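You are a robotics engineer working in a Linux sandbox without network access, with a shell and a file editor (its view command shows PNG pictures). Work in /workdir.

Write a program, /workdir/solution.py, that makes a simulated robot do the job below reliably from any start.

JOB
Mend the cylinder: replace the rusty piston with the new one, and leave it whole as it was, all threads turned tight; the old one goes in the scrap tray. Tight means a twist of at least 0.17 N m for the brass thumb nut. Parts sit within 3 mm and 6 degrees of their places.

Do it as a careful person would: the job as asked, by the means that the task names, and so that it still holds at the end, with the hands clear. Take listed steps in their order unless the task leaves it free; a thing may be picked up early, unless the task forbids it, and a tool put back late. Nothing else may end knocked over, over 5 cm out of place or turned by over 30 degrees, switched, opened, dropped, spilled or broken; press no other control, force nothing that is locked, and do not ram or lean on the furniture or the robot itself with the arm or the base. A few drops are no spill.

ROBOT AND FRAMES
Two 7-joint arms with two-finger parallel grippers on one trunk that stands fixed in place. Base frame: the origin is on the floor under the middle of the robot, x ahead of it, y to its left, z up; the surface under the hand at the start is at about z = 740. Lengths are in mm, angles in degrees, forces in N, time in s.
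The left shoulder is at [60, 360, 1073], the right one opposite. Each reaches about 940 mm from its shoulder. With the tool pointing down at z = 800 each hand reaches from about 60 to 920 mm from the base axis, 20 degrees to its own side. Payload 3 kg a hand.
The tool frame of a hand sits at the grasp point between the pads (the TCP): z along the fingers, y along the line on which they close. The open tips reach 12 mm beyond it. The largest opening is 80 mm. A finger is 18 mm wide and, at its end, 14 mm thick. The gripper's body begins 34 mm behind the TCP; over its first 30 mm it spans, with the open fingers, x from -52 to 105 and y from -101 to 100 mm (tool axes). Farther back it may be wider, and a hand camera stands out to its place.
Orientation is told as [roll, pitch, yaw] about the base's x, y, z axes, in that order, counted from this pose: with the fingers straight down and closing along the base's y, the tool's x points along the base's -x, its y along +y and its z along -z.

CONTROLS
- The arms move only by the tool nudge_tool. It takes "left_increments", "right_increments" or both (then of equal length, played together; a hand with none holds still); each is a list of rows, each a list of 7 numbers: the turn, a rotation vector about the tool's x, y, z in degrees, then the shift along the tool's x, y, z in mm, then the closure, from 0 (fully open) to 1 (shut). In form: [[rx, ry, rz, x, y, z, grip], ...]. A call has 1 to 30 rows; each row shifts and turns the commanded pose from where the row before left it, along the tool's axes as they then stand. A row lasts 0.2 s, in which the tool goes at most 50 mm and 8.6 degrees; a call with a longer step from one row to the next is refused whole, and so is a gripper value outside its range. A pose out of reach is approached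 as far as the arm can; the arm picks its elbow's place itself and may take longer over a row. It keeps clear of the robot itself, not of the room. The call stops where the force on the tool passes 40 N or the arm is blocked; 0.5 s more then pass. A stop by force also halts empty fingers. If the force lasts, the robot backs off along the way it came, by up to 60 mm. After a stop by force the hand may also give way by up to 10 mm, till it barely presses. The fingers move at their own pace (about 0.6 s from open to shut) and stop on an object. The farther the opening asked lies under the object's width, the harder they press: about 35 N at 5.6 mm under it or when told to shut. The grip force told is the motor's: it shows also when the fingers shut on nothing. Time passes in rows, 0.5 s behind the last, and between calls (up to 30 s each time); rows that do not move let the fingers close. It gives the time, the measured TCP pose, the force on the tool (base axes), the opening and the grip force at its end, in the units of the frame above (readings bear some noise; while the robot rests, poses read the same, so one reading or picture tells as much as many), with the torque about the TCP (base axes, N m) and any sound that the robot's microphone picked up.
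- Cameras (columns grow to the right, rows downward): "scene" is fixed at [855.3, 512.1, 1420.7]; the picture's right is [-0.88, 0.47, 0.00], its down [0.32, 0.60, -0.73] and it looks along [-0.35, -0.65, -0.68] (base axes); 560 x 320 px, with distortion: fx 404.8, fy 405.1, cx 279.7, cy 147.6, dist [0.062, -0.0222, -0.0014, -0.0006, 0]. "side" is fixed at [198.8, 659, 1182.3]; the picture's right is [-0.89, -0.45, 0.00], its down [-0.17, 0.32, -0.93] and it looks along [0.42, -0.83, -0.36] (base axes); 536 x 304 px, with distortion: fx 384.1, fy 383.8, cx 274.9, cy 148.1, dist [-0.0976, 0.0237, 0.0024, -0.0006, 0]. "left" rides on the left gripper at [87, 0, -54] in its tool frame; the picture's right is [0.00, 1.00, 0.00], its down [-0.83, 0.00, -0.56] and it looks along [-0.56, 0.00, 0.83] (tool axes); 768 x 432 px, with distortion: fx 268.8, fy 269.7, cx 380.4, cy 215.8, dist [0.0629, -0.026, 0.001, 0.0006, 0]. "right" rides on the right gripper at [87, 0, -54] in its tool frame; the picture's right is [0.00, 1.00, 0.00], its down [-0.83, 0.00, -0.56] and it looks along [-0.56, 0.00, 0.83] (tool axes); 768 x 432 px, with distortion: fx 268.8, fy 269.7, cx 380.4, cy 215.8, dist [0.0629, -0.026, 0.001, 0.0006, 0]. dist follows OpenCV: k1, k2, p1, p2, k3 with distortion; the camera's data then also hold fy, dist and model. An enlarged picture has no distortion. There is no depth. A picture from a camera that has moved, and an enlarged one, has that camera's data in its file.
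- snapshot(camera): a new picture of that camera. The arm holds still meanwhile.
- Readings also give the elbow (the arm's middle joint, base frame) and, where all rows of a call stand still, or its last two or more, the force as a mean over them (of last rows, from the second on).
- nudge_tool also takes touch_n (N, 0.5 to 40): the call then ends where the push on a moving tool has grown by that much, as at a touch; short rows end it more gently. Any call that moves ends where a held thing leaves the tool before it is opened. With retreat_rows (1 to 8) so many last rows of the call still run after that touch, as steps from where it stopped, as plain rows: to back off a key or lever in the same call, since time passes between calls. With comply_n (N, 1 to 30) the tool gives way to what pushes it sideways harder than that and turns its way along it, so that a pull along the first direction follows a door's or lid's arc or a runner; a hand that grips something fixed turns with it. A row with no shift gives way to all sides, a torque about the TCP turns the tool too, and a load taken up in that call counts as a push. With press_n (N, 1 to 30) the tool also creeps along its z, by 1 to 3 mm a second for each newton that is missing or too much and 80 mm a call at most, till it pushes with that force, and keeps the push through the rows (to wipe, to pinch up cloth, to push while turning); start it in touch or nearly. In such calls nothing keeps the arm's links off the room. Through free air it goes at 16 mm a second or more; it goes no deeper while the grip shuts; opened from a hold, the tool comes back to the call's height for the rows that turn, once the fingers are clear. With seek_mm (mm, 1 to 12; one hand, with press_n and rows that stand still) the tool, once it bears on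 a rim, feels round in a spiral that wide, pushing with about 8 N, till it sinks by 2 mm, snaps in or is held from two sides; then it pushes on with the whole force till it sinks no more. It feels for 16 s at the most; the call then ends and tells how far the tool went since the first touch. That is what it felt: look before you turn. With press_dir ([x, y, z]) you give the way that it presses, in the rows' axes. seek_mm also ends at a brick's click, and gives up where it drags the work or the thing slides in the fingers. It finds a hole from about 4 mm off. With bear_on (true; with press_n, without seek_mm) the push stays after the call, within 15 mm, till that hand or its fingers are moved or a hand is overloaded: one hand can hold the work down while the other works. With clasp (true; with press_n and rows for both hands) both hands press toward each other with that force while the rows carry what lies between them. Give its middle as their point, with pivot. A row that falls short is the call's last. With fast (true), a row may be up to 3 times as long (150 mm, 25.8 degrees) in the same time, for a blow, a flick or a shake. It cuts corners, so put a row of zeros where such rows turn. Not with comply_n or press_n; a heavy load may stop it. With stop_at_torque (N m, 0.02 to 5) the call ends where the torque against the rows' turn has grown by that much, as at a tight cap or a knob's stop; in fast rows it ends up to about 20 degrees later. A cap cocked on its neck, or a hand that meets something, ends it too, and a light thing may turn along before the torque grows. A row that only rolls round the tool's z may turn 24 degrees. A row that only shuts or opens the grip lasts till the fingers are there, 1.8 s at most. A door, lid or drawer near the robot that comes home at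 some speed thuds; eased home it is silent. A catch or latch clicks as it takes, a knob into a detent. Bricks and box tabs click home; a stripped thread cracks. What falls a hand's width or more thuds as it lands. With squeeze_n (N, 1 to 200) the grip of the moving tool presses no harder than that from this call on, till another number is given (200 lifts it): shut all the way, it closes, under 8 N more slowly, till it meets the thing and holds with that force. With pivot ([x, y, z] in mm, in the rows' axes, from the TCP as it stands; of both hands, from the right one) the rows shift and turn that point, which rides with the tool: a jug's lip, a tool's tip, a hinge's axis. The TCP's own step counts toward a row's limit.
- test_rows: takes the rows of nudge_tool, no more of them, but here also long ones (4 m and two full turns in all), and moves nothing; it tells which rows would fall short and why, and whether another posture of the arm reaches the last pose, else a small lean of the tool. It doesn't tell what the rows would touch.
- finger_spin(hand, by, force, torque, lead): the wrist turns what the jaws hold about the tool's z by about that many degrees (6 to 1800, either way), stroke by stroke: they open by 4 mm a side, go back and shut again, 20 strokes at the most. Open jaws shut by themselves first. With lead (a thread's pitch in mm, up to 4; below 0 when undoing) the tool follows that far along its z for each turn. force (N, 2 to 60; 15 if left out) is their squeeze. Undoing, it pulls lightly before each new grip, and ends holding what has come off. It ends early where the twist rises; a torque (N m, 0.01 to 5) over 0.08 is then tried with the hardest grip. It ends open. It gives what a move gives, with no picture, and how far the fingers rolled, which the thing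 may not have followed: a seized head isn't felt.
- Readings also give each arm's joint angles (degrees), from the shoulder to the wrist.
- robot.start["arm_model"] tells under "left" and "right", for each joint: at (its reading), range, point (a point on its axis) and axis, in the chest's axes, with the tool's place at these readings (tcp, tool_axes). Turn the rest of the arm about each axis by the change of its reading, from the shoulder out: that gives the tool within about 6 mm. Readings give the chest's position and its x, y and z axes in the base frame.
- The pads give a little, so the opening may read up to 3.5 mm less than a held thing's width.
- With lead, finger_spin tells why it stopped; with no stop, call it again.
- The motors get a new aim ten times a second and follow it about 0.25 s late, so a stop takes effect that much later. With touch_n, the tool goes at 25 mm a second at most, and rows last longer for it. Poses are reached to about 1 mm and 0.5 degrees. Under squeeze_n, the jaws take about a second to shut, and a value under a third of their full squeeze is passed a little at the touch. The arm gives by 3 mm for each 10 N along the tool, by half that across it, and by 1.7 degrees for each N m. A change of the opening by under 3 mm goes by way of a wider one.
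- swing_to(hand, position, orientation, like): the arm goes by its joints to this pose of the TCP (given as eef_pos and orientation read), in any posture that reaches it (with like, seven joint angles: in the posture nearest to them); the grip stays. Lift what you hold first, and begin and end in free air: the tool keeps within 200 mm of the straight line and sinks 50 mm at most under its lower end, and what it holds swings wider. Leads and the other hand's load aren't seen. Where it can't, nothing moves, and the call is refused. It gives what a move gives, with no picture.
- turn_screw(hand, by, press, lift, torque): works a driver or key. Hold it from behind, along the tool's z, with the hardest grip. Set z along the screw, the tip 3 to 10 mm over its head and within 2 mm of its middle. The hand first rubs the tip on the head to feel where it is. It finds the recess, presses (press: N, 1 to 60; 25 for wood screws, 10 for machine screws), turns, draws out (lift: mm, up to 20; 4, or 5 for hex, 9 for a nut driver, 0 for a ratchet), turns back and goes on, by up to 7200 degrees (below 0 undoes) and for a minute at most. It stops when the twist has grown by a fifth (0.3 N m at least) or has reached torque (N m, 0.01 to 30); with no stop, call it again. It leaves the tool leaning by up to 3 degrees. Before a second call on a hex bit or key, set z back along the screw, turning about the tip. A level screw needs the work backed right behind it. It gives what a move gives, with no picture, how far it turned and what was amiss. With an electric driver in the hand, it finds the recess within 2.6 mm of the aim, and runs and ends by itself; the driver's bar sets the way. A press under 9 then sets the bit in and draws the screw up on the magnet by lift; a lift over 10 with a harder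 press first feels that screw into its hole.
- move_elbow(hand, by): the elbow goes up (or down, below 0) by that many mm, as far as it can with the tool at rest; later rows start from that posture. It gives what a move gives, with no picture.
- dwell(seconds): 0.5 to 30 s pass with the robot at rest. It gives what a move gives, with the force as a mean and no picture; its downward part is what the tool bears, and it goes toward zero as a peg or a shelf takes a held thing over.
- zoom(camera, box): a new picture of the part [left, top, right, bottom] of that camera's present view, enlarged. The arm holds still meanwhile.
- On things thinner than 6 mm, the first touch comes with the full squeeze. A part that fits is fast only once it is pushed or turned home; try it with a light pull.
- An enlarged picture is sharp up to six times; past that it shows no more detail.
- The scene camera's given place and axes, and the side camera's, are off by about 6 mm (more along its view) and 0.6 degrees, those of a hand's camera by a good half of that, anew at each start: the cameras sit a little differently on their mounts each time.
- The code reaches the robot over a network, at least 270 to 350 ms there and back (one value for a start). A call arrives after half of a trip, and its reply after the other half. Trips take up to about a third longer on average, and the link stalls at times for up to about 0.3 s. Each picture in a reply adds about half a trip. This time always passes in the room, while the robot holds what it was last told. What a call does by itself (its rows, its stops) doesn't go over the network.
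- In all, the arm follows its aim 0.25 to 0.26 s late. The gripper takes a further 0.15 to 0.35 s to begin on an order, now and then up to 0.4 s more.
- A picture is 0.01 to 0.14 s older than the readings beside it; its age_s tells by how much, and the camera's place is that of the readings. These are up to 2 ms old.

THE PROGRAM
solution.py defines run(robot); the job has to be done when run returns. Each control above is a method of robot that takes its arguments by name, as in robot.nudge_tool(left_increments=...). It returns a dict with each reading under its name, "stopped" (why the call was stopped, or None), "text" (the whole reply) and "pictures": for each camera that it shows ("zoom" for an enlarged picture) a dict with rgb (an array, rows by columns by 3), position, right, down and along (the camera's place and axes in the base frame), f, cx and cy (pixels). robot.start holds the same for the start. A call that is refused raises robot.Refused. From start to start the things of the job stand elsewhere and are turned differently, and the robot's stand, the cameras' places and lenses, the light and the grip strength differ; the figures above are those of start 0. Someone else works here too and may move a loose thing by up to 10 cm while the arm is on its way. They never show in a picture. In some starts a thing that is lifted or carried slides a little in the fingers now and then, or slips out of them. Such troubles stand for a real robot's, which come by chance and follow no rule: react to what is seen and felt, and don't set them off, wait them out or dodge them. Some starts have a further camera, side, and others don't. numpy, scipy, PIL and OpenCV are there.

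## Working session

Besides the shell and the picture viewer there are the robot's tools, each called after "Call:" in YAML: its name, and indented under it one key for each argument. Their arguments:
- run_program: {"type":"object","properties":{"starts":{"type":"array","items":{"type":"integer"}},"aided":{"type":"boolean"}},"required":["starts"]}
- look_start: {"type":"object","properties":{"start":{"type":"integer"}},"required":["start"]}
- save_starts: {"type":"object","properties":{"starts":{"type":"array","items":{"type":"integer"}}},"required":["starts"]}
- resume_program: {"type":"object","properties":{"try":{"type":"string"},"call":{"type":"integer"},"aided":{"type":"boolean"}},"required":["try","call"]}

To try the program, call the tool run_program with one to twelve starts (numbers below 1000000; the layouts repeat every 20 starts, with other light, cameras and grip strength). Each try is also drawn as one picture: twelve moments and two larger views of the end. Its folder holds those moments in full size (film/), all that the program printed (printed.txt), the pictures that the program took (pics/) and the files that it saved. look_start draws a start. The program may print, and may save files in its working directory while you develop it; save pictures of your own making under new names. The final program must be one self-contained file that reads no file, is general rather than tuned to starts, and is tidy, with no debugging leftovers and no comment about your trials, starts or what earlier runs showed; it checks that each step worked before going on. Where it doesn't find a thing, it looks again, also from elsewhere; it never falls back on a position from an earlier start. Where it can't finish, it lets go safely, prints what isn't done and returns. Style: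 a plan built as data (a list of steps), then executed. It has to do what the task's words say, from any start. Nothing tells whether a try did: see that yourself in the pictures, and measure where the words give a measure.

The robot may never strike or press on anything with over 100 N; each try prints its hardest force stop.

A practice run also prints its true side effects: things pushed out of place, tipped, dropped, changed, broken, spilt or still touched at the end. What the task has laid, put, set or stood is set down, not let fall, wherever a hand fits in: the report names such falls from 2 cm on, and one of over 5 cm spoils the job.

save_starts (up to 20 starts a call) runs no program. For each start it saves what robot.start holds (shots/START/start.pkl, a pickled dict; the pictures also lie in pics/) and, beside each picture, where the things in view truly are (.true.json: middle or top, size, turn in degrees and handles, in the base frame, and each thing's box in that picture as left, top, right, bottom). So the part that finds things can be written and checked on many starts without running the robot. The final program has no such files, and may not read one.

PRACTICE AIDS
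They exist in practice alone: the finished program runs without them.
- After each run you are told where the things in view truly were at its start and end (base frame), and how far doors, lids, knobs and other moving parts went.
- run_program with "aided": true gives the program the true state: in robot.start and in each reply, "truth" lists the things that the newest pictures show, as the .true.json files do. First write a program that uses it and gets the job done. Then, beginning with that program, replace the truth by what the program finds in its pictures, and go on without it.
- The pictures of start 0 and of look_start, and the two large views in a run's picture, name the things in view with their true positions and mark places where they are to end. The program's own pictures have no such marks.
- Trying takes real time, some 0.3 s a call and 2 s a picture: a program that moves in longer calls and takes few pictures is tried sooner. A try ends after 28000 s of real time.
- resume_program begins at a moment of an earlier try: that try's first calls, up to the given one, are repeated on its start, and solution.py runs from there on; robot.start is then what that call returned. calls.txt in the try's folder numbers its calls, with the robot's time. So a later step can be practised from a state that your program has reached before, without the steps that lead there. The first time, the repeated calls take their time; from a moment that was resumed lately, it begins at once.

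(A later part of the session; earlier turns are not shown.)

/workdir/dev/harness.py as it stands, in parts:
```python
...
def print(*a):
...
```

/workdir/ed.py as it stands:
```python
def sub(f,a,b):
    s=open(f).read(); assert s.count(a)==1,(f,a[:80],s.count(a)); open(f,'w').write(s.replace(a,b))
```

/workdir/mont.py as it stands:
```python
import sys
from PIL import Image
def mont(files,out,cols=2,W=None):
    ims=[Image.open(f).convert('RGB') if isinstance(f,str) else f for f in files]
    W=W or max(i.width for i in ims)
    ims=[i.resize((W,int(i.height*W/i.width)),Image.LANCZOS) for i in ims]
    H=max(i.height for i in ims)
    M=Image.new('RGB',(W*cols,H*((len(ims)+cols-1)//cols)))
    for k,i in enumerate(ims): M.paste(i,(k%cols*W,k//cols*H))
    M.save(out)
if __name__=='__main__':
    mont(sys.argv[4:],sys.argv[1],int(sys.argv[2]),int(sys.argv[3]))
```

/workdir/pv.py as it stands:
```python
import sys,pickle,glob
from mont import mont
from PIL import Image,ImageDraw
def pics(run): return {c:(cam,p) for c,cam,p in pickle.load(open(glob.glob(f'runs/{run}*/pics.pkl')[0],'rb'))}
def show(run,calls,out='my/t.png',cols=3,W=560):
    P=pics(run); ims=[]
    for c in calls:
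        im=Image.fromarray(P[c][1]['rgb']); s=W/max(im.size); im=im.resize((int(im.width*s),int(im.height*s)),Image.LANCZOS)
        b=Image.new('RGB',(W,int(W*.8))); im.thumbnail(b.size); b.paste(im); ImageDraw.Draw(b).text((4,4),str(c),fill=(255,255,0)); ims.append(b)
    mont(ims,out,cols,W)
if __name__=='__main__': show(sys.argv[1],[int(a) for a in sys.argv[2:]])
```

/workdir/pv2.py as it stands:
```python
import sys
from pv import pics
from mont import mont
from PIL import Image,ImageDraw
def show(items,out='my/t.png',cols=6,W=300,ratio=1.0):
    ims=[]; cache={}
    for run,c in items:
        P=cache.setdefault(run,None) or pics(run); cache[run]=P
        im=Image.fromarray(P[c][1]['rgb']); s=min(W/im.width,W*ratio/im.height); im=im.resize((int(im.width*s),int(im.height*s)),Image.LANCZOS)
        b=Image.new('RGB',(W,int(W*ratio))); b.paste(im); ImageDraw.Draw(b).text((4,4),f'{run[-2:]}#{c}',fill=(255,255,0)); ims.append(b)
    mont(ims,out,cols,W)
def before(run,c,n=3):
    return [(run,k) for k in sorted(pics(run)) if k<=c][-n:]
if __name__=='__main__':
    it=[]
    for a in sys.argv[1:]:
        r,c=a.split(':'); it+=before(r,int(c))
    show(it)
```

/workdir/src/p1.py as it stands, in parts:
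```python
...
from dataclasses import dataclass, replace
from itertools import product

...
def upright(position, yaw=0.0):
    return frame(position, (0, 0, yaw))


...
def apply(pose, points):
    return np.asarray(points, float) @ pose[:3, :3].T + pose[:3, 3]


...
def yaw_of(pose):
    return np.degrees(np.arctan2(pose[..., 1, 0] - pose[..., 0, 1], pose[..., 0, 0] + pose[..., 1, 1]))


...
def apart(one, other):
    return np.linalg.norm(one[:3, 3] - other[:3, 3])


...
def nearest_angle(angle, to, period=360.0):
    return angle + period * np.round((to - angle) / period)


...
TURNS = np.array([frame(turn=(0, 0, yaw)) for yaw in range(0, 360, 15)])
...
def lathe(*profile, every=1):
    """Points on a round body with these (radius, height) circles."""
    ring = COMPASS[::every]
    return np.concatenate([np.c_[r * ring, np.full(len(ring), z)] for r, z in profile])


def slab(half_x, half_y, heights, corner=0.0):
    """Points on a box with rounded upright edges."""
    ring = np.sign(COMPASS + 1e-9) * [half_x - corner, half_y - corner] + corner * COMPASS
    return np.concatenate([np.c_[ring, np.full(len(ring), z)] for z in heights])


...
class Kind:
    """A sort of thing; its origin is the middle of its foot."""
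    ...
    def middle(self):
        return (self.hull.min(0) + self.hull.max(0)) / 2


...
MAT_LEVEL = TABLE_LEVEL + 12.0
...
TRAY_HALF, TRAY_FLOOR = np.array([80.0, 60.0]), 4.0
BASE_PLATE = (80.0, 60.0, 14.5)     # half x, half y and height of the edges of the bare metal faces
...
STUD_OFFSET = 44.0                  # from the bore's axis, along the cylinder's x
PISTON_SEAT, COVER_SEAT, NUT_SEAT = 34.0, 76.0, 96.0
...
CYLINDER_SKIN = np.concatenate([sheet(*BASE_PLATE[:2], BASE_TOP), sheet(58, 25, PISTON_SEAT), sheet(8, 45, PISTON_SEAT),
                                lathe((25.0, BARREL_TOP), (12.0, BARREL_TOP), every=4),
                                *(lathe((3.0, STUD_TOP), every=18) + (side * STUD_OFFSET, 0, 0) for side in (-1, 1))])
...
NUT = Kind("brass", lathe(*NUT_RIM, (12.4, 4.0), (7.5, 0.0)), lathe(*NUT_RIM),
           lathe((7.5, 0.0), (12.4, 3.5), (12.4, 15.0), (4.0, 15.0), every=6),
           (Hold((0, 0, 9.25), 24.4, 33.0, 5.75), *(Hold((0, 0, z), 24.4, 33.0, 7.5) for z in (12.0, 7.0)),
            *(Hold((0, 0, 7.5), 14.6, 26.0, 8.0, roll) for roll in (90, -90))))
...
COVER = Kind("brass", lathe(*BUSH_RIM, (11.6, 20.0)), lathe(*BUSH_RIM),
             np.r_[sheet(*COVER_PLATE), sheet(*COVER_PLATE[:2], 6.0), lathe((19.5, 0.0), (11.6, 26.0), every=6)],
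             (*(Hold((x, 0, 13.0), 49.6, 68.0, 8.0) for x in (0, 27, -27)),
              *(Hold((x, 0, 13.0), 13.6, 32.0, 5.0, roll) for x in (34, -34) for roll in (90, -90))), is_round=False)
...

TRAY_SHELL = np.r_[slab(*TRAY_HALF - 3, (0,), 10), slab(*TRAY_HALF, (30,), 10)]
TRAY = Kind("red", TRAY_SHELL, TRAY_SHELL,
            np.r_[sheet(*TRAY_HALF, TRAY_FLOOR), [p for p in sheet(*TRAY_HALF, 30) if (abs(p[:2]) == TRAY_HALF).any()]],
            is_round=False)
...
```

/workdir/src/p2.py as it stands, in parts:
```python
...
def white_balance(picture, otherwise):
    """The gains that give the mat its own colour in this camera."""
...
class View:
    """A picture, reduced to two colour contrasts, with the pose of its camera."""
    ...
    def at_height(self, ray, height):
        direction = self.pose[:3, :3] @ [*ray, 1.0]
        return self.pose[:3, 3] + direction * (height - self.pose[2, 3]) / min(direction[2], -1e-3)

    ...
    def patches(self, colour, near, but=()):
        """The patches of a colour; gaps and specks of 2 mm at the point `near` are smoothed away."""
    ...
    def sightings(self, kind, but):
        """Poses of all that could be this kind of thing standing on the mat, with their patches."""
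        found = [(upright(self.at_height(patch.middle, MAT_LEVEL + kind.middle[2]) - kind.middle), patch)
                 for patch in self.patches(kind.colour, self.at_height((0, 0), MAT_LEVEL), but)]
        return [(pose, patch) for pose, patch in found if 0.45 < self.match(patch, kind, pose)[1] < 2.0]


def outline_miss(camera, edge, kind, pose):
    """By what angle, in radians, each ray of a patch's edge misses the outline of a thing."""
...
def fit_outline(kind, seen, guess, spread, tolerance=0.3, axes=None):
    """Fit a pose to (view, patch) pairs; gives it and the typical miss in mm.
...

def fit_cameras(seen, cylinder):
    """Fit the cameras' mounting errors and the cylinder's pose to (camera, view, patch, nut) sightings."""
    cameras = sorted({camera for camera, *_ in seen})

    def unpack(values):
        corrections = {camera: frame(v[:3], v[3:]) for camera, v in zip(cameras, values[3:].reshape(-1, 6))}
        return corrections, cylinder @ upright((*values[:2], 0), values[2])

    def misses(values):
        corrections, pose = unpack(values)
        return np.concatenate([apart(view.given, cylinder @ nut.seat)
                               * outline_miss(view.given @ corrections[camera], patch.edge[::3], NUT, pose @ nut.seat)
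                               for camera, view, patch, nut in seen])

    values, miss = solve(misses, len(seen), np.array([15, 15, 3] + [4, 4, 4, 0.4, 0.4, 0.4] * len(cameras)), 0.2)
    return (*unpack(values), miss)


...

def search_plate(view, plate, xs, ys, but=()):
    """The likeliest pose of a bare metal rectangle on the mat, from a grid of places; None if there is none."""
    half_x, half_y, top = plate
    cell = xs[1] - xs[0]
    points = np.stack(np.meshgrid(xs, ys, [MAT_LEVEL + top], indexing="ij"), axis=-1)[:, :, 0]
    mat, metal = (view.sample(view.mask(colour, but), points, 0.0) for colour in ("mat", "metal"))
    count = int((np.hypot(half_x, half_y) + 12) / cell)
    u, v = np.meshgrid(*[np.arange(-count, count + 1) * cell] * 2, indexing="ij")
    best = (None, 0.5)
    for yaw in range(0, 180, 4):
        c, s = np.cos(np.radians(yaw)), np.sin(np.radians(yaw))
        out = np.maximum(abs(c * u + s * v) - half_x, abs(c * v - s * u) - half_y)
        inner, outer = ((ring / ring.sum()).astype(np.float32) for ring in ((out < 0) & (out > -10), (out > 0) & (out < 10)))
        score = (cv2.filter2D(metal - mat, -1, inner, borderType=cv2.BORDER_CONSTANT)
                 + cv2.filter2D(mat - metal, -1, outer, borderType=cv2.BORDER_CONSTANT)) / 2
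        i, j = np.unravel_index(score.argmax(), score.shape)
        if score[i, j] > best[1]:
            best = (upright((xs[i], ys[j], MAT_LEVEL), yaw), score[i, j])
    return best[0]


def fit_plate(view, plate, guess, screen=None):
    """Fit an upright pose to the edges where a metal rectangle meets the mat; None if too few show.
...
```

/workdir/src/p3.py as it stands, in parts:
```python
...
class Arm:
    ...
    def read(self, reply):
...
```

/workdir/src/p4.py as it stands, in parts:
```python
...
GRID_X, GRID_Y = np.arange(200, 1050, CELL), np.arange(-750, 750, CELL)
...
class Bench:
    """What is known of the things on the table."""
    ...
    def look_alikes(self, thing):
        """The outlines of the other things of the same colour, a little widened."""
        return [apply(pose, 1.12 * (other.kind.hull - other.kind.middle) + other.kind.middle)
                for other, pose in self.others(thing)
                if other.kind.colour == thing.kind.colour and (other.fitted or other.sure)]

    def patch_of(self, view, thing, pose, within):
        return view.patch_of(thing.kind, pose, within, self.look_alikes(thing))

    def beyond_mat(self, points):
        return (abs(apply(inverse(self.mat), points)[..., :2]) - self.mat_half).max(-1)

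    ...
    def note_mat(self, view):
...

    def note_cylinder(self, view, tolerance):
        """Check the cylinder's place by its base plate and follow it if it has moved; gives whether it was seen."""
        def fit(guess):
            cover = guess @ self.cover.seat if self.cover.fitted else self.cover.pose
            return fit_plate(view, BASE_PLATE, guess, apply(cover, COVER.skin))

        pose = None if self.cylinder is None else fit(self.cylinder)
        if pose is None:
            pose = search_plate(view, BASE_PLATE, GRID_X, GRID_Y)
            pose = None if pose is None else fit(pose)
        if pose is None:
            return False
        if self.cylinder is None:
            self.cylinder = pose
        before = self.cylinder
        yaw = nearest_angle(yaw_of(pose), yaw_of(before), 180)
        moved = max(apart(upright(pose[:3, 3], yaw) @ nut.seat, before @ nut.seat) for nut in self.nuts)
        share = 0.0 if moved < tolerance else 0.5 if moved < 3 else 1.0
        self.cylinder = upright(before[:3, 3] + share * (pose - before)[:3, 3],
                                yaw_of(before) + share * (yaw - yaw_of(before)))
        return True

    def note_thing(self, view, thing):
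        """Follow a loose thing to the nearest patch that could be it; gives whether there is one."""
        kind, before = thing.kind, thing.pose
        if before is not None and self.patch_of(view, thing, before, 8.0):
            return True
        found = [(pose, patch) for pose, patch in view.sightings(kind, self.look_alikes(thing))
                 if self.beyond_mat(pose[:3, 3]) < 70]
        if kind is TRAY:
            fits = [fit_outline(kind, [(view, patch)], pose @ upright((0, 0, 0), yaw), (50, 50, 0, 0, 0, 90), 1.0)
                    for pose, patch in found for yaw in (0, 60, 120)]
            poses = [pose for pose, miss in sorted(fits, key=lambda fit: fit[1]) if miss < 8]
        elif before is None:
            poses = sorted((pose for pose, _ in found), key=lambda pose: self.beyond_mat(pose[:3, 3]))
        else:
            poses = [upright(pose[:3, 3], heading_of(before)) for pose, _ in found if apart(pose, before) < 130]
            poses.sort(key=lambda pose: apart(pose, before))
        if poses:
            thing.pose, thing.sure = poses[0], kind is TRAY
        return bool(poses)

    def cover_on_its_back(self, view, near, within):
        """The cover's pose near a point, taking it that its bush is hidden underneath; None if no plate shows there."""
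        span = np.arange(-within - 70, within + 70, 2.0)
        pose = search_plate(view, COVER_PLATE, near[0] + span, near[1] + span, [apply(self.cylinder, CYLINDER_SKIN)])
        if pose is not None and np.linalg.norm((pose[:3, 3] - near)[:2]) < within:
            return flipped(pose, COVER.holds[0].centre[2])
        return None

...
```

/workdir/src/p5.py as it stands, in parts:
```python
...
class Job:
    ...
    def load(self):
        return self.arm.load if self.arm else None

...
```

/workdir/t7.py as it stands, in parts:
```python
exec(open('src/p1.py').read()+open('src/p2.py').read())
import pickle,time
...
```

```bash
cd /workdir; grep -n -B12 -A3 "Setback while trying to put" runs/016_start81/log.txt | cut -c1-230; echo; grep -n -B30 -A22 "Setback while trying to fit" runs/016_start81/log.txt | cut -c1-250
```

```text
229-  #133 t345.9 r n18  p[664.4, 8.6, 911.9] o[0.2, -0.1, 70.5] F[-0.2, -0.7, -0.4] Tz0.0 op33.8 J[19, 39, 16, 87, -12, 56, -33] E[301, -252, 1271]
230-  #134 zoom {'camera': 'right', 'box': [136, 0, 608, 377]}
231-     fit_plate: 80.0 [665.33   9.73 752.  ] yaw 115.43 tilt 0.0 d [0.67 0.08] 0.05 
232-  #135 t348.8 r n8 {'touch_n': 6.0} p[664.7, 11.9, 872.5] o[-0.3, 0.1, 70.4] F[0.4, -0.8, 0.6] Tz0.02 op33.8 J[20, 42, 15, 87, -13, 52, -32] E[310, -247, 1253]
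233-  #136 t350.3 r n3 {'touch_n': 6.0} p[664.1, 9.0, 859.4] o[0.0, 0.0, 70.4] F[0.1, 1.3, 0.6] Tz0.0 op33.8 J[19, 43, 15, 88, -13, 51, -32] E[317, -248, 1249]
234-  #137 t351.3 r n1 {'touch_n': 6.0} p[664.9, 8.9, 858.3] o[0.2, -0.1, 70.4] F[0.3, -0.1, 0.2] Tz-0.02 op33.8 J[19, 44, 15, 88, -13, 51, -32] E[312, -252, 1249]
235-  #138 t352.7 r n1 {'squeeze_n': 200.0} p[665.0, 9.2, 858.1] o[0.2, -0.1, 70.4] F[-0.06, 0.05, 0.0] Tz0.0 op11.5 J[19, 44, 15, 87, -13, 51, -32] E[314, -248, 1247]
236-  #139 t357.1 r n18 {'touch_n': 9.0} p[664.2, 8.8, 912.2] o[0.2, -0.1, 70.4] F[0.1, -0.5, -0.6] Tz0.02 op11.5 J[18, 39, 16, 87, -12, 56, -32] E[300, -260, 1272]
237-  #140 t361.4 r n17  p[736.8, -225.8, 874.9] o[-0.2, 0.2, 59.5] F[0.2, 0.2, -1.9] Tz0.02 op11.5 J[3, 38, 10, 93, -9, 49, -43] E[320, -335, 1274]
238-     carry: [ 735.16 -226.13  756.  ] yaw 59.52 tilt 0.0 
239-  #141 snapshot {'camera': 'right'}
240-     TRUTH rusty piston (737.0, -226.0, 850.0) 0 -76.0
241:Setback while trying to put the rusty piston in the tray: the tray is not where it was last seen.
242-  #142 t364.2 r n5  p[734.5, -226.8, 973.4] o[-0.2, 0.2, 59.5] F[0.4, -0.6, -0.6] Tz-0.03 op11.5 J[2, 30, 11, 91, -7, 59, -44] E[289, -338, 1305]
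243-  #143 t366.6 r n8  p[557.9, -56.1, 1007.2] o[0.2, -0.1, 31.2] F[-0.5, -0.5, -1.8] Tz0.03 op11.5 J[16, 10, 16, 116, -3, 54, 2] E[181, -304, 1370]
244-  #144 snapshot {'camera': 'right'}

315-  #185 zoom {'camera': 'left', 'box': [270, 57, 493, 353]}
316-     fit_outline: brass n1 [740.59 188.77 752.  ] yaw 119.91 tilt 0.0 miss 0.07 d [ 0.22 -0.7   0.  ] 
317-     fit_plate: 58.0 [740.76 188.52 752.  ] yaw 119.92 tilt 0.0 d [ 0.18 -0.24] 0.02 
318-  #186 t452.3 l n9 {'touch_n': 6.0} p[741.3, 189.5, 786.9] o[0.0, 0.0, -60.3] F[0.1, 0.5, -0.2] Tz0.01 op67.3 J[23, 50, -10, 88, 12, 44, -53] E[333, 260, 1219]
319-  #187 t453.7 l n3 {'touch_n': 6.0} p[740.6, 188.6, 773.0] o[0.0, 0.0, -60.3] F[0.3, -0.3, -0.5] Tz0.01 op67.3 J[23, 51, -10, 88, 12, 42, -53] E[340, 258, 1206]
320-  #188 t455.6 l n1 {'squeeze_n': 200.0} p[740.6, 188.8, 773.1] o[0.0, 0.0, -60.3] F[0.0, -0.11, 0.37] Tz0.01 op50.0 J[23, 51, -10, 88, 12, 42, -53] E[340, 258, 1206]
321-  #189 t457.0 l n3 {'touch_n': 9.0} p[741.1, 188.5, 781.9] o[0.0, 0.0, -60.3] F[-1.4, 0.1, -0.8] Tz-0.01 op50.0 J[23, 50, -10, 88, 11, 43, -52] E[336, 258, 1215]
322-  #190 zoom {'camera': 'left', 'box': [276, 244, 478, 431]}
323-     TRUTH cylinder cover (741.0, 189.0, 773.0) 0 -60.0
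324-     fit_outline: brass n1 [740.81 188.55 759.94] yaw 119.71 tilt 0.0 miss 0.06 d [0.11 0.16 0.17] 
325-     see_grip: [ 0.06  0.17 20.93] vs grip [-0.02 -0.   21.1 ] turn [-0.   -0.04  0.  ] 
326-  #191 t461.0 l n13  p[668.1, 7.5, 918.4] o[-0.1, -0.2, -64.2] F[0.2, -0.2, -2.7] Tz-0.01 op50.0 J[38, 37, -9, 89, 7, 55, -38] E[270, 214, 1278]
327-     carry: [665.1    9.36 828.  ] yaw 115.45 tilt 0.0 
328-  #192 zoom {'camera': 'left', 'box': [166, 0, 580, 341]}
329-     TRUTH cylinder cover (668.0, 8.0, 910.0) 0 -64.0
330-     fit_plate: 80.0 [664.83   9.19 752.  ] yaw 115.41 tilt 0.0 d [-0.27 -0.17] -0.03 
331-  #193 zoom {'camera': 'left', 'box': [277, 245, 479, 431]}
332-     fit_outline: brass n1 [668.05   7.99 897.54] yaw 115.78 tilt 0.1 miss 0.06 d [-0.    0.09  0.06] 
333-     see_grip: [ 0.15  0.21 20.87] vs grip [-0.02 -0.   21.1 ] turn [-0.   -0.08  0.  ] 
334-  #194 t463.5 l n3 {'touch_n': 6.0} p[665.2, 10.5, 906.4] o[-0.2, 0.3, -64.7] F[-0.7, 0.1, -2.6] Tz0.03 op50.0 J[37, 37, -9, 90, 7, 54, -38] E[269, 214, 1277]
335-  #195 t464.5 l n1 {'touch_n': 6.0} p[663.8, 9.5, 905.1] o[0.4, 0.0, -64.7] F[-0.4, 0.0, -3.1] Tz-0.03 op50.0 J[38, 37, -9, 91, 6, 53, -38] E[269, 215, 1276]
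336-  #196 t465.5 l n1 {'touch_n': 6.0} p[664.1, 9.8, 905.3] o[-0.1, -0.2, -64.7] F[-0.3, 0.0, -2.2] Tz0.01 op50.0 J[37, 37, -9, 91, 7, 53, -38] E[271, 216, 1277]
337-  #197 t466.5 l n1 {'touch_n': 6.0} p[665.9, 10.0, 905.6] o[-0.1, -0.2, -64.2] F[-0.8, 0.6, -2.4] Tz0.02 op50.0 J[37, 37, -9, 90, 7, 53, -38] E[270, 215, 1277]
338-  #198 t473.3 l n30 {'touch_n': 5.0} p[664.6, 9.4, 862.1] o[-0.2, 0.2, -64.2] F[2.5, -1.9, -3.1] Tz0.0 op50.0 J[38, 41, -10, 90, 8, 50, -39] E[278, 207, 1261]
339-  #199 t475.5 l n11 {'touch_n': 5.0} p[665.3, 9.6, 856.1] o[-0.3, 0.3, -64.2] F[0.4, -0.1, -1.3] Tz-0.01 op50.0 J[38, 42, -10, 90, 8, 49, -39] E[282, 203, 1255] STOP stopped in row 7 (left hand): TOUCH
340-  #200 t492.9 l n3 {'press_n': 8.0, 'seek_mm': 4.0, 'press_dir': [-0.005235963831419581, 0.005235892058122898, 0.9999725846827565]} p[664.2, 9.3, 854.7] o[-0.1, 0.1, -65.4] F[1.08, -0.58, 5.18] Tz0.09 op50.0 J[37, 41, -8, 91, 7, 48, -39] E[284, 2
341-     TEXT time: 492.9 | left joints allow a turn about the tool's z of: [200.0, -180.0] | the left tool went since the first touch: [-0.9, 0.0, -1.2]
342-  #201 t500.4 l n3 {'press_n': 8.0, 'seek_mm': 4.0, 'press_dir': [-0.0017453283658983086, 0.001745325707611866, 0.9999969538288951]} p[664.5, 8.3, 854.5] o[0.2, 0.0, -65.3] F[0.2, -0.6, 5.28] Tz0.06 op50.0 J[36, 41, -7, 91, 6, 48, -39] E[284, 207
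343-     TEXT time: 500.4 | left joints allow a turn about the tool's z of: [200.0, -180.0] | the left tool went since the first touch: [0.4, -1.2, -0.1] | stopped in row 3 (left hand): it sank and bears again, or is held from two sides; the commande
344-  #202 t503.5 l n12 {'touch_n': 15.0} p[663.3, 8.5, 911.1] o[0.3, 0.0, -65.4] F[0.7, -0.4, -1.9] Tz-0.01 op50.0 J[36, 36, -8, 91, 5, 53, -38] E[268, 220, 1281]
345:Setback while trying to fit the cover: the cover does not go into its place.
346-  #203 t504.5 l n1  p[663.4, 8.6, 919.6] o[0.3, 0.0, -65.4] F[-1.5, -0.9, -2.2] Tz0.03 op50.0 J[36, 36, -8, 90, 5, 54, -38] E[264, 218, 1282]
347-  #204 t506.4 l n5  p[559.4, 71.8, 1008.4] o[0.1, 0.2, -30.4] F[0.2, -0.4, -2.2] Tz-0.01 op50.0 J[43, 9, -14, 117, 2, 55, -2] E[168, 288, 1375]
348-  #205 snapshot {'camera': 'left'}
349-     TRUTH demonstration cylinder (664.0, 9.0, 805.0) 0 -65.0
350-     TRUTH new piston (664.0, 10.0, 833.0) 0 -21.0
351-     TRUTH cylinder cover (558.0, 72.0, 996.0) 0 -30.0
352-     fit_plate: 80.0 None 
353-     take_in: first nut [ 582. -151.  752.]; second nut [621. 192. 752.]; cover [559.  72. 987.] (1.2s)
354-  #206 t511.0 l n10  p[666.1, 10.4, 918.5] o[-0.3, -0.1, -64.4] F[-0.3, -0.2, -2.4] Tz-0.02 op50.0 J[37, 36, -8, 90, 6, 55, -38] E[268, 222, 1278]
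355-     carry: [665.1    9.36 828.  ] yaw 115.45 tilt 0.0 
356-  #207 zoom {'camera': 'left', 'box': [173, 0, 577, 343]}
357-     TRUTH cylinder cover (665.0, 11.0, 905.0) 0 -64.0
358-     fit_plate: 80.0 [664.4    8.92 752.  ] yaw 115.36 tilt 0.0 d [-0.7  -0.43] -0.09 
359-  #208 zoom {'camera': 'left', 'box': [277, 245, 479, 431]}
360-     fit_outline: brass n1 [665.39  10.97 892.71] yaw 115.59 tilt 0.2 miss 0.08 d [-0.16  0.28 -5.26] 
361-     see_grip: [ 0.4   0.17 26.19] vs grip [-0.02 -0.   21.1 ] turn [-0.   -0.22  0.  ] 
362-  #209 t513.3 l n2 {'touch_n': 6.0} p[665.8, 7.7, 911.4] o[0.4, -0.4, -64.4] F[-0.3, -0.4, -3.2] Tz-0.03 op50.0 J[37, 36, -8, 90, 6, 53, -38] E[270, 219, 1276]
363-  #210 t514.3 l n1 {'touch_n': 6.0} p[665.1, 7.9, 909.7] o[-0.3, -0.2, -64.9] F[-0.3, -0.3, -2.9] Tz0.01 op50.0 J[36, 37, -8, 90, 6, 54, -38] E[270, 218, 1277]
364-  #211 t515.3 l n1 {'touch_n': 6.0} p[665.3, 9.7, 910.9] o[0.2, 0.0, -64.4] F[0.1, -0.3, -2.9] Tz0.01 op50.0 J[37, 36, -8, 90, 6, 54, -38] E[270, 219, 1280]
365-  #212 t522.1 l n30 {'touch_n': 5.0} p[664.3, 8.9, 866.4] o[0.2, 0.0, -64.4] F[0.4, -0.3, -2.2] Tz-0.01 op50.0 J[36, 40, -7, 91, 6, 49, -38] E[282, 213, 1259]
366-  #213 t524.7 l n11 {'touch_n': 5.0} p[664.5, 8.7, 857.7] o[0.2, 0.0, -64.4] F[0.1, 0.2, -2.6] Tz0.01 op50.0 J[36, 41, -7, 91, 6, 48, -38] E[284, 207, 1257] STOP stopped in row 9 (left hand): TOUCH
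367-  #214 t531.6 l n3 {'press_n': 8.0, 'seek_mm': 4.0, 'press_dir': [-2.168404344971009e-19, -0.003490651415223732, 0.9999939076577904]} p[664.0, 9.4, 857.6] o[0.5, -0.2, -65.2] F[-0.46, 0.57, 5.39] Tz-0.03 op50.0 J[36, 41, -7, 91, 6, 48, -38] E[283
```

```bash
cd /workdir; grep -n -B28 -A30 "Setback while trying to screw" runs/016_start72/log.txt | sed 's/ J\[.*E\[[^]]*\]//' | cut -c1-230
```

```text
369-     turn: 288.6  proud 2.06 twist 0.02 
370-  #214 t526.4 l n15  p[684.1, 36.6, 867.6] o[0.0, 0.2, 71.8] F[-0.4, 0.0, 1.5] Tz-0.04 op33.4
371-  #215 t530.6 l n13 {'squeeze_n': 25.0, 'stop_at_torque': 0.15} p[683.4, 36.3, 866.9] o[-0.1, -0.3, 143.1] F[-2.7, 0.8, 0.8] Tz0.02 op23.9
372-     turn: 288.7  proud 1.26 twist 0.02 
373-  #216 t534.8 l n15  p[684.4, 36.6, 866.8] o[0.1, -0.1, 72.1] F[-0.2, -0.2, 0.6] Tz0.01 op33.0
374-  #217 t539.4 l n14 {'squeeze_n': 25.0, 'stop_at_torque': 0.15} p[683.0, 36.4, 866.4] o[0.0, -0.1, 142.7] F[-3.6, 0.3, 0.7] Tz0.02 op23.9
375-     turn: 289.4  proud 0.46 twist 0.02 
376-  #218 t543.8 l n15  p[683.9, 35.8, 866.9] o[0.1, 0.0, 72.0] F[-0.4, 0.4, 0.1] Tz-0.02 op32.8
377-  #219 t547.4 l n6 {'squeeze_n': 25.0, 'stop_at_torque': 0.15} p[683.8, 35.8, 866.8] o[0.1, 0.4, -42.5] F[0.3, -1.0, -1.2] Tz0.02 op24.2
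378-     turn: 114.5  proud 0.14 twist 0.02 
379-  #220 t549.5 l n1  p[684.0, 35.7, 867.2] o[0.1, 0.4, -42.5] F[0.0, -0.03, -0.99] Tz-0.02 op33.4
380-  #221 t550.9 l n3  p[683.0, 35.7, 922.7] o[0.1, 0.3, -42.5] F[0.2, 0.0, -0.4] Tz0.0 op33.4
381-  #222 zoom {'camera': 'left', 'box': [327, 171, 429, 275]}
382-     TRUTH brass thumb nut (684.0, 36.0, 856.0) 0 76.0
383-     fit_outline: brass n1 [683.68  35.94 848.18] yaw 92.45 tilt 0.0 miss 0.16 d [-0.1  -0.08  0.04] 
384-     leave_nut: first nut seen 0.18 reckoned 0.14 
385-STEP 10 at call 222: screw on the second nut
386-  #223 t553.3 l n5  p[567.7, 132.3, 1008.8] o[-0.2, -0.4, -24.4] F[0.9, 0.4, -0.4] Tz0.04 op33.4
387-  #224 snapshot {'camera': 'left'}
388-     fit_plate: 80.0 [680.67  79.66 752.  ] yaw 92.47 tilt 0.0 d [-1.23 -0.32] 0.02 
389-     take_in: second nut [562.  10. 752.]; scrap tray [ 724. -125.  752.]; rusty piston [ 719. -113.  752.]? 
390-     pick: second nut -> cylinder: left [561.92  10.19 767.  ] tyaw 15.0 lean 0.0 hold (0, 0, 9.25) short 5.75 exact True grip turn [0. 0. 0.] 
391-  #225 t556.8 l n9  p[561.9, 10.0, 822.4] o[0.2, 0.3, 15.0] F[-0.2, 1.4, 0.0] Tz-0.01 op33.4
392-  #226 zoom {'camera': 'left', 'box': [316, 166, 437, 288]}
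393-     fit_outline: brass n1 [561.73  10.21 752.  ] yaw 15.00 tilt 0.0 miss 0.09 d [-0.19  0.02  0.  ] 
394-  #227 t560.0 l n9 {'touch_n': 6.0} p[562.1, 10.5, 779.9] o[0.0, -0.1, 14.9] F[-0.1, 0.0, 0.0] Tz0.0 op33.4
395-  #228 t561.4 l n3 {'touch_n': 6.0} p[561.8, 10.6, 766.8] o[0.1, 0.0, 15.5] F[-0.3, 0.4, 0.8] Tz-0.03 op33.4
396-  #229 t562.8 l n1 {'squeeze_n': 200.0} p[561.7, 10.6, 766.8] o[0.1, 0.0, 15.4] F[-0.02, -0.01, 0.02] Tz0.0 op0.0
397:Setback while trying to screw on the second nut: the fingers missed the second nut.
398-  #230 t564.2 l n1  p[561.7, 10.6, 766.8] o[0.1, 0.0, 15.4] F[-0.08, 0.08, 0.22] Tz-0.02 op9.9
399-  #231 t566.6 l n8  p[562.2, 9.5, 911.2] o[0.1, -0.1, 15.4] F[0.2, 1.0, 0.7] Tz-0.01 op9.9
400-  #232 t568.4 l n5  p[568.7, 132.1, 1009.2] o[-0.2, 0.2, -24.7] F[-0.4, -0.1, 0.7] Tz-0.01 op9.9
401-  #233 snapshot {'camera': 'left'}
402-     TRUTH brass thumb nut (573.0, 80.0, 759.0) 0 -1.0
403-     fit_plate: 80.0 [681.01  79.81 752.  ] yaw 92.51 tilt 0.0 d [-0.89 -0.17] 0.06 
404-     take_in: second nut [573.  79. 752.]?; scrap tray [ 724. -125.  752.]; rusty piston [ 719. -113.  752.]? 
405-  #234 t571.0 l n5  p[450.4, 53.3, 1009.1] o[0.3, -0.2, 11.7] F[-0.8, 0.0, -0.8] Tz-0.07 op9.9
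406-  #235 snapshot {'camera': 'left'}
407-     candidates: second nut  
408-  #236 t574.7 l n11  p[529.4, 195.8, 1009.7] o[-0.2, -0.4, -68.9] F[1.0, 0.1, 0.4] Tz0.06 op9.9
409-  #237 snapshot {'camera': 'left'}
410-     candidates: second nut [573.  80. 762.] 
411-  #238 t578.6 l n12  p[525.9, 62.4, 909.2] o[0.3, -0.1, 21.8] F[0.6, -0.1, 0.3] Tz0.0 op9.9
412-  #239 zoom {'camera': 'left', 'box': [338, 178, 413, 250]}
413-  #240 t581.3 l n7  p[529.3, 104.0, 910.2] o[-0.2, -0.1, -29.0] F[-0.8, -0.2, 0.8] Tz0.04 op9.9
414-  #241 zoom {'camera': 'left', 'box': [341, 177, 416, 248]}
415-  #242 t584.0 l n7  p[563.5, 129.3, 909.7] o[0.1, 0.3, -78.8] F[-0.4, -0.6, 0.6] Tz0.03 op9.9
416-  #243 zoom {'camera': 'left', 'box': [340, 179, 415, 250]}
417-     fit_outline: brass n3 [573.46  80.17 752.82] yaw 0.00 tilt 0.0 miss 0.27 d [ 0.03 -0.   -1.53] 
418-     measure: brass n3 [573.46  80.17 752.82] yaw 0.00 tilt 0.0 axis [0. 0. 1.] 
419-     settle: second nut fitted False proud 0.0 [573.46  80.17 752.  ] yaw 0.00 tilt 0.0 
420-     pick: second nut -> cylinder: left [573.46  80.17 767.  ] tyaw 0.0 lean 0.0 hold (0, 0, 9.25) short 5.75 exact True grip turn [0. 0. 0.] 
421-  #244 t586.0 l n1  p[563.6, 129.4, 909.9] o[0.2, 0.3, -78.6] F[-0.1, 0.11, -0.02] Tz-0.05 op33.0
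422-  #245 t589.6 l n14  p[573.9, 79.4, 821.8] o[-0.2, 0.1, 0.1] F[-0.6, -1.0, -0.4] Tz-0.01 op33.0
423-  #246 zoom {'camera': 'left', 'box': [318, 165, 440, 288]}
424-     fit_outline: brass n1 [573.89  80.33 752.  ] yaw 0.00 tilt 0.0 miss 0.12 d [0.43 0.16 0.  ] 
425-  #247 t593.0 l n9 {'touch_n': 6.0} p[573.4, 80.9, 780.7] o[-0.2, 0.1, 0.1] F[0.0, 0.5, 0.0] Tz0.01 op33.0
426-  #248 t594.3 l n3 {'touch_n': 6.0} p[574.2, 80.1, 766.5] o[0.3, 0.0, -0.4] F[-0.5, 0.1, -0.8] Tz-0.01 op33.0
427-  #249 t595.7 l n1 {'squeeze_n': 200.0} p[574.1, 80.1, 766.5] o[0.3, 0.0, -0.4] F[-0.04, 0.25, 0.1] Tz-0.02 op24.3
```

```bash
cd /workdir; python3 - <<'EOF'
import re,glob
from pv2 import show
it=[]
for s in (81,72,74,75,78,79):
    L=open(f'runs/016_start{s}/log.txt').read(); L=L[L.index('STEP 6'):]; L=L[L.index('carry:'):]
    it.append((f'016_start{s}',int(re.search(r'#(\d+) snapshot',L)[1])))
show(it,cols=2,W=640,ratio=0.57)
EOF
```

```text
(no output)
```

View /workdir/my/t.png

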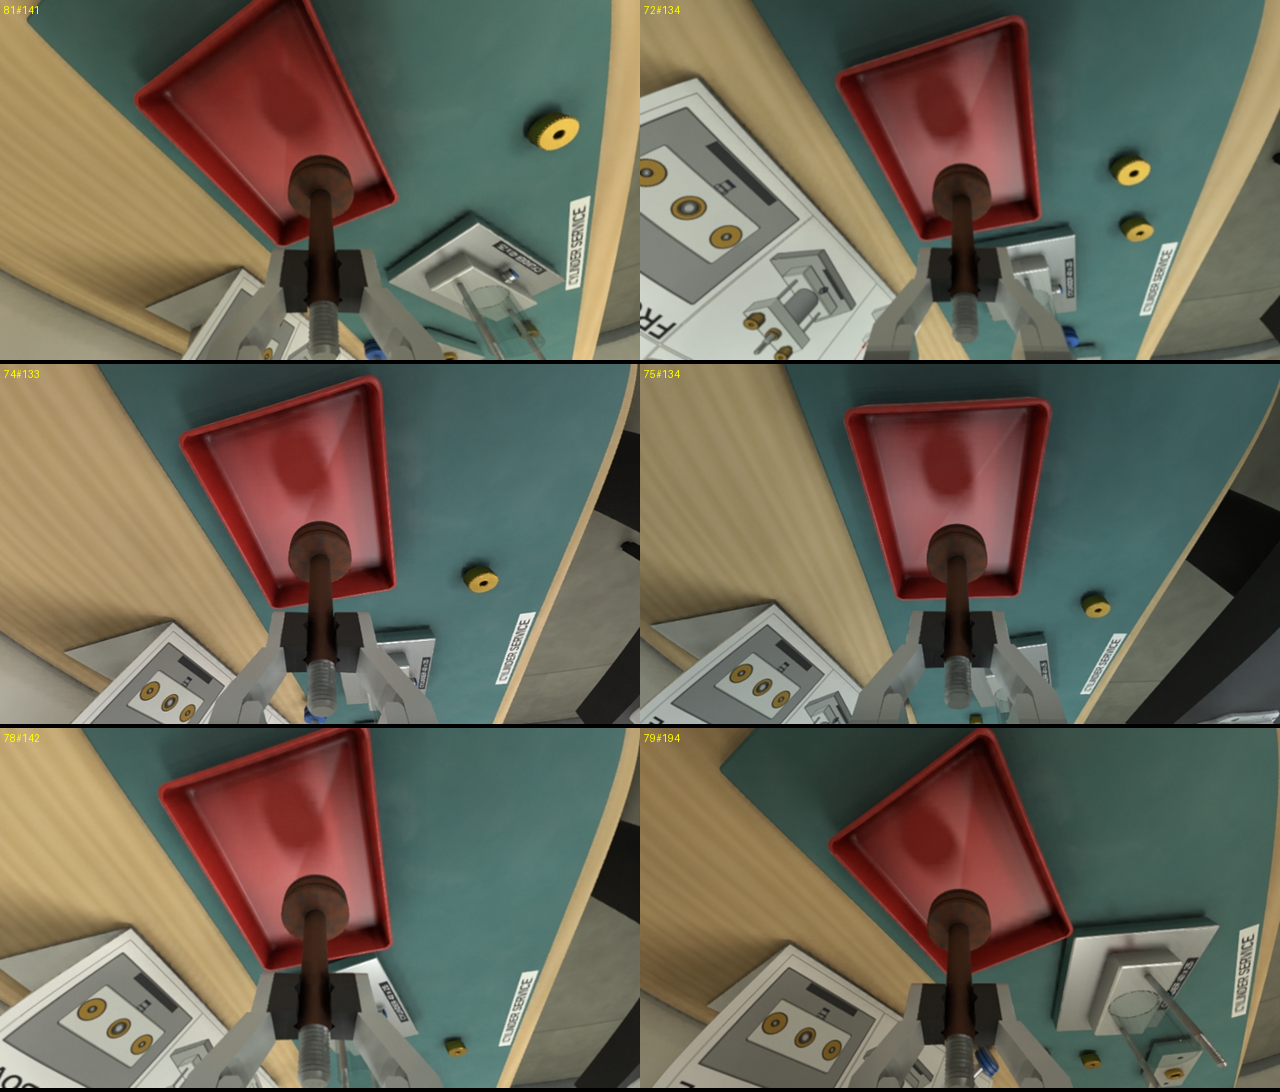

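```bash
cd /workdir; for s in 72 73 74 75 76 77 78 79 81 88; do echo -n "$s true $(grep -m1 'TRUTH scrap' runs/016_start$s/log.txt | cut -c22-) : "; grep -o "scrap tray \[[^]]*\]" runs/016_start$s/log.txt | sed 's/scrap tray //; s/ *752.//' | uniq | tr '\n' ' '; echo; done; grep -n "take_in" runs/016_start81/log.txt | head -8 | cut -c1-200
```

```text
72 true  (724.0, -125.0, 767.0) 0 -88.0 : [ 722. -118.] [ 724. -125.] 
73 true  (682.0, -292.0, 767.0) 0 -126.0 : [ 685. -304.] [ 669. -295.] [ 691. -303.] [ 669. -295.] [ 691. -302.] [ 669. -295.] [ 690. -303.] [ 691. -303.] 
74 true  (639.0, -260.0, 767.0) 0 -91.0 : [ 632. -258.] [ 639. -260.] 
75 true  (588.0, -235.0, 767.0) 0 -92.0 : [ 586. -227.] [ 585. -234.] [ 584. -237.] [ 588. -231.] 
76 true  (665.0, -254.0, 767.0) 0 -88.0 : [ 666. -253.] 
77 true  (721.0, -91.0, 767.0) 0 -88.0 : [713. -92.] [719. -91.] 
78 true  (646.0, -338.0, 767.0) 0 -91.0 : [ 636. -334.] [ 646. -338.] 
79 true  (603.0, -332.0, 767.0) 0 -88.0 : [ 606. -334.] [ 600. -334.] [ 601. -334.] [ 600. -333.] 
81 true  (757.0, -242.0, 767.0) 0 -91.0 : [ 754. -244.] [ 754. -246.] [ 755. -245.] [ 759. -242.] [ 735. -226.] [ 757. -242.] [ 759. -243.] [ 734. -226.] 
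88 true  (723.0, -118.0, 767.0) 0 -88.0 : [ 716. -112.] [ 721. -117.] 
12:     take_in: scrap tray [ 754. -244.  752.]; new piston [844. 150. 752.]? (1.8s)
52:     take_in: scrap tray [ 754. -246.  752.]; new piston [844. 150. 752.]? 
72:     take_in: scrap tray [ 755. -245.  752.]; new piston [843. 146. 752.] 
132:     take_in: first nut [ 582. -151.  752.]; scrap tray [ 759. -242.  752.]; new piston [843. 146. 752.] 
193:     take_in: first nut [ 582. -151.  752.]; second nut [621. 192. 752.]; scrap tray [ 759. -242.  752.]; new piston [843. 146. 752.] 
225:     take_in: first nut [ 582. -151.  752.]; second nut [621. 192. 752.]; cover [740. 189. 752.]; scrap tray [ 735. -226.  752.]; new piston [843. 146. 752.] 
247:     take_in: first nut [ 582. -151.  752.]; second nut [621. 192. 752.]; scrap tray [ 757. -242.  752.]; rusty piston [558. -56. 935.] 
276:     take_in: first nut [ 582. -151.  752.]; second nut [621. 192. 752.]; scrap tray [ 757. -242.  752.]; rusty piston [ 759. -241.  756.]; new piston [843. 146. 752.] 
```

```bash
cd /workdir; cat > /tmp/e.py <<'EOF'
from ed import sub
sub('src/p1.py','from itertools import product','from itertools import combinations, product')
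sub('src/p1.py','''TRAY_SHELL = np.r_[slab(*TRAY_HALF - 3, (0,), 10), slab(*TRAY_HALF, (30,), 10)]
TRAY = Kind("red", TRAY_SHELL, TRAY_SHELL,
''','''TRAY = Kind("red", np.r_[slab(*TRAY_HALF - 3, (0,), 10), slab(*TRAY_HALF, (30,), 10)], lathe((5.0, 15.0)),
''')
sub('src/p2.py','''def search_plate(view, plate, xs, ys, but=()):
    """The likeliest pose of a bare metal rectangle on the mat, from a grid of places; None if there is none."""
''','''def search_plate(view, plate, xs, ys, yaws=range(0, 180, 4), but=()):
    """The likeliest pose of a bare metal rectangle on the mat, from a grid of poses; None if there is none."""
''')
sub('src/p2.py','''    for yaw in range(0, 180, 4):
        c, s''','''    for yaw in yaws:
        c, s''')
sub('src/p4.py','''near[1] + span, [apply(self.cylinder, CYLINDER_SKIN)])''','''near[1] + span, but=[apply(self.cylinder, CYLINDER_SKIN)])''')
sub('src/p4.py','''    def note_cylinder(self, view, tolerance):
        """Check the cylinder's place by its base plate and follow it if it has moved; gives whether it was seen."""
        def fit(guess):
            cover = guess @ self.cover.seat if self.cover.fitted else self.cover.pose
            return fit_plate(view, BASE_PLATE, guess, apply(cover, COVER.skin))

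        pose = None if self.cylinder is None else fit(self.cylinder)
        if pose is None:
            pose = search_plate(view, BASE_PLATE, GRID_X, GRID_Y)
            pose = None if pose is None else fit(pose)
        if pose is None:
            return False
''','''    def cylinder_guesses(self, view):
        """Where the cylinder may stand: where it was, under two fitted nuts, or where a plate like its own shows."""
        yield self.cylinder
        if all(nut.fitted for nut in self.nuts):
            height = MAT_LEVEL + NUT_SEAT + NUT.middle[2]
            brass = [view.at_height(patch.middle, height) for patch in view.patches("brass", view.at_height((0, 0), height))]
            for one, other in combinations(brass, 2):
                if abs(np.linalg.norm(other - one) - 2 * STUD_OFFSET) < 8:
                    yield upright((*(one + other)[:2] / 2, MAT_LEVEL), np.degrees(np.arctan2(*(other - one)[1::-1])))
        if self.cylinder is not None:
            yield search_plate(view, BASE_PLATE, GRID_X, GRID_Y, yaw_of(self.cylinder) + np.arange(-48, 49, 4))

    def note_cylinder(self, view, tolerance):
        """Check the cylinder's place by its base plate and follow it if it has moved; gives whether it was seen."""
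        def fit(guess):
            cover = guess @ self.cover.seat if self.cover.fitted else self.cover.pose
            return fit_plate(view, BASE_PLATE, guess, apply(cover, COVER.skin))

        fits = (fit(guess) for guess in self.cylinder_guesses(view) if guess is not None)
        pose = next((pose for pose in fits if pose is not None), None)
        if pose is None:
            return False
''')
sub('src/p4.py','''        if before is not None and self.patch_of(view, thing, before, 8.0):
            return True
        found = [(pose, patch) for pose, patch in view.sightings(kind, self.look_alikes(thing))
                 if self.beyond_mat(pose[:3, 3]) < 70]
        if kind is TRAY:
            fits = [fit_outline(kind, [(view, patch)], pose @ upright((0, 0, 0), yaw), (50, 50, 0, 0, 0, 90), 1.0)
                    for pose, patch in found for yaw in (0, 60, 120)]
            poses = [pose for pose, miss in sorted(fits, key=lambda fit: fit[1]) if miss < 8]
        elif before is None:
''','''        if kind is not TRAY and before is not None and self.patch_of(view, thing, before, 8.0):
            return True
        found = [(pose, patch) for pose, patch in view.sightings(kind, self.look_alikes(thing))
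                 if self.beyond_mat(pose[:3, 3]) < 70]
        if kind is TRAY:
            poses = [pose for middle, patch in found for guess in (before, *middle @ TURNS[:12:3]) if guess is not None
                     and (pose := enclosing(kind, view, patch, guess)) is not None]
        elif before is None:
''')
sub('src/p2.py','''def fit_cameras(seen, cylinder):''','''def enclosing(kind, view, patch, guess):
    """The upright pose nearest to a guess whose outline takes in a patch, which may be partly hidden; None if it cannot."""
    pose, _ = fit_outline(kind, [(view, patch)], guess, (50, 50, 0, 0, 0, 90), 1.0)
    spill = apart(view.pose, pose) * np.percentile(outline_miss(view.pose, patch.edge, kind, pose), 90)
    return pose if spill < 4 else None


def fit_cameras(seen, cylinder):''')
EOF
PYTHONPATH=. python3 /tmp/e.py; cat > t24.py <<'EOF'
# first sighting of the cylinder, and following the tray through all wide views
from t17 import *
import time
for f in sorted(glob.glob(sys.argv[1] if len(sys.argv)>1 else 'runs/01[46]*')):
    run=f.split('/')[1]; P=pics(run)
    st=glob.glob(f'runs/{run}/state_3.pkl'); A=pickle.load(open(st[0],'rb'))[2]['arms'] if st else None
    b=Bench(); out=[]; T={}; tm=0
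    for k in sorted(P):
        cam,p=P[k]
        for t in p['truth'] or []:
            if 'centre' in t: T[t['name']]=t
        if p['rgb'].shape[1]!=768 or not np.any(p.get('dist',0)): continue
        v=View(p,white_balance(p,np.ones(3)),A[cam]['correction'] if A and k>20 else np.eye(4))
        if b.cylinder is None:
            b.note_mat(v); b.note_cylinder(v,4.0); t=T['demonstration cylinder']
            out.append('cyl None' if b.cylinder is None else f"cyl {(b.cylinder[:2,3]-t['centre'][:2]).round()} {nearest_angle(yaw_of(b.cylinder)-t['yaw'],0,180):.0f} |")
        t0=time.time(); ok=b.note_thing(v,b.tray); tm=max(tm,time.time()-t0); t=T.get('scrap tray')
        out.append(f"{np.linalg.norm(b.tray.pose[:2,3]-t['centre'][:2]):.0f}/{nearest_angle(yaw_of(b.tray.pose)-t['yaw'],0,180):.0f}" if ok and t else '-')
        if len(out)>14: break
    print(run,*out,f'{tm:.1f}s',flush=True)
EOF
time python3 t24.py
```

```text
014_start40 cyl [ 1. -0.] 0 | - 3/-0 1/-0 3/-0 2/-0 - - - 3/-1 2/-1 1/-0 2/-2 2/0 3/-0 0.9s
014_start41 cyl [-0. -1.] 1 | - 2/-0 - - 2/-0 3/1 3/1 3/-0 3/-0 3/0 2/-0 2/-0 - 2/1 1.3s
014_start42 cyl [ 4. -1.] 0 | - 3/-2 - - 2/-1 2/-1 - 1/-1 2/-1 2/-1 2/-1 0.7s
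014_start43 cyl [0. 0.] -0 | - - 4/1 2/-0 - - 3/-0 3/-1 4/-0 5/0 4/-1 5/1 4/0 4/-1 0.8s
014_start44 cyl [-3. -1.] 0 | 2/-0 4/-1 4/0 - 4/0 5/1 3/1 4/-1 0.6s
014_start45 cyl [-0. -2.] 0 | - 2/1 4/0 - 3/0 5/-0 3/0 4/0 4/0 3/-1 4/-1 4/-0 3/0 6/-1 0.8s
014_start46 cyl [-2.  3.] -1 | 5/-1 - 1/-0 2/-1 0/-1 1/-1 1/-1 3/1 1/-1 1/-1 1/-1 3/1 2/0 1/-1 0.8s
014_start47 cyl [0. 6.] -0 | 6/-1 2/-0 - - 2/-0 3/-1 3/0 2/-1 2/-1 1/-2 3/-0 0/-1 2/-1 3/-0 0.8s
014_start48 cyl [ 1. -2.] -0 | - 2/-1 - - 2/-1 2/0 2/-1 2/-0 2/-0 2/-0 2/-0 1/0 1/-1 1/-0 0.8s
014_start49 cyl [4. 7.] 1 | - 2/-2 2/-0 3/-0 2/-2 2/-1 2/-1 1/-2 - 2/-2 - 2/-1 2/-1 - 1.0s
014_start52 cyl [-2.  4.] 0 | - - 2/-0 2/-0 2/2 1/-0 2/-1 3/0 2/-0 - 4/0 2/-0 - 3/0 1.0s
014_start55 cyl [1. 1.] 0 | 5/-2 1/0 - - 1/-1 4/0 2/0 1/0 1/0 1/0 - 1/0 2/0 2/-0 0.8s
016_start72 cyl [2. 2.] 1 | - 3/-1 2/-1 2/-1 2/-1 2/-1 1/-1 1/-2 1/-1 3/-1 1/-0 2/-1 1/-2 1/-1 0.7sTraceback (most recent call last):
  File "/workdir/t24.py", line 17, in <module>
    t0=time.time(); ok=b.note_thing(v,b.tray); tm=max(tm,time.time()-t0); t=T.get('scrap tray')
                       ~~~~~~~~~~~~^^^^^^^^^^
  File "<string>", line 953, in note_thing
  File "<string>", line 870, in look_alikes
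  File "<string>", line 865, in others
  File "<string>", line 860, in pose_of
ValueError: matmul: Input operand 0 does not have enough dimensions (has 0, gufunc core with signature (n?,k),(k,m?)->(n?,m?) requires 1)

real	1m51.212s
user	1m37.705s
sys	0m2.422s
```

```bash
cd /workdir; cat > /tmp/t.py <<'EOF'
from t17 import *
for run in ('016_start73','014_start40','014_start41','014_start43','014_start52','016_start72'):
    P=pics(run); p=P[3][1]; v=View(p,white_balance(p,np.ones(3))); b=Bench(); b.note_mat(v)
    h=MAT_LEVEL+NUT_SEAT+7.5
    print(run,[v.at_height(q.middle,h).round() for q in v.patches('brass',v.at_height((0,0),h))])
    for g in b.cylinder_guesses(v):
        if g is not None:
            r=fit_plate(v,BASE_PLATE,g,apply(g@b.cover.seat,COVER.skin)); print('  guess',g[:3,3],yaw_of(g),None if r is None else r[:3,3])
    for m,patch in v.sightings(TRAY,()):
        for g in m@TURNS[:12:3]:
            pose,_=fit_outline(TRAY,[(v,patch)],g,(50,50,0,0,0,90),1.0); mi=apart(v.pose,pose)*outline_miss(v.pose,patch.edge,TRAY,pose)
            print('    ',pose[:2,3],round(yaw_of(pose)),np.percentile(mi,[50,70,90,100]))
EOF
PYTHONPATH=. python3 /tmp/t.py
```

```text
Traceback (most recent call last):
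  File "/tmp/t.py", line 1, in <module>
    from t17 import *
  File "/workdir/t17.py", line 1, in <module>
    import pickle,glob,sys,numpy as np,cv2
ModuleNotFoundError: No module named 'cv2'
```

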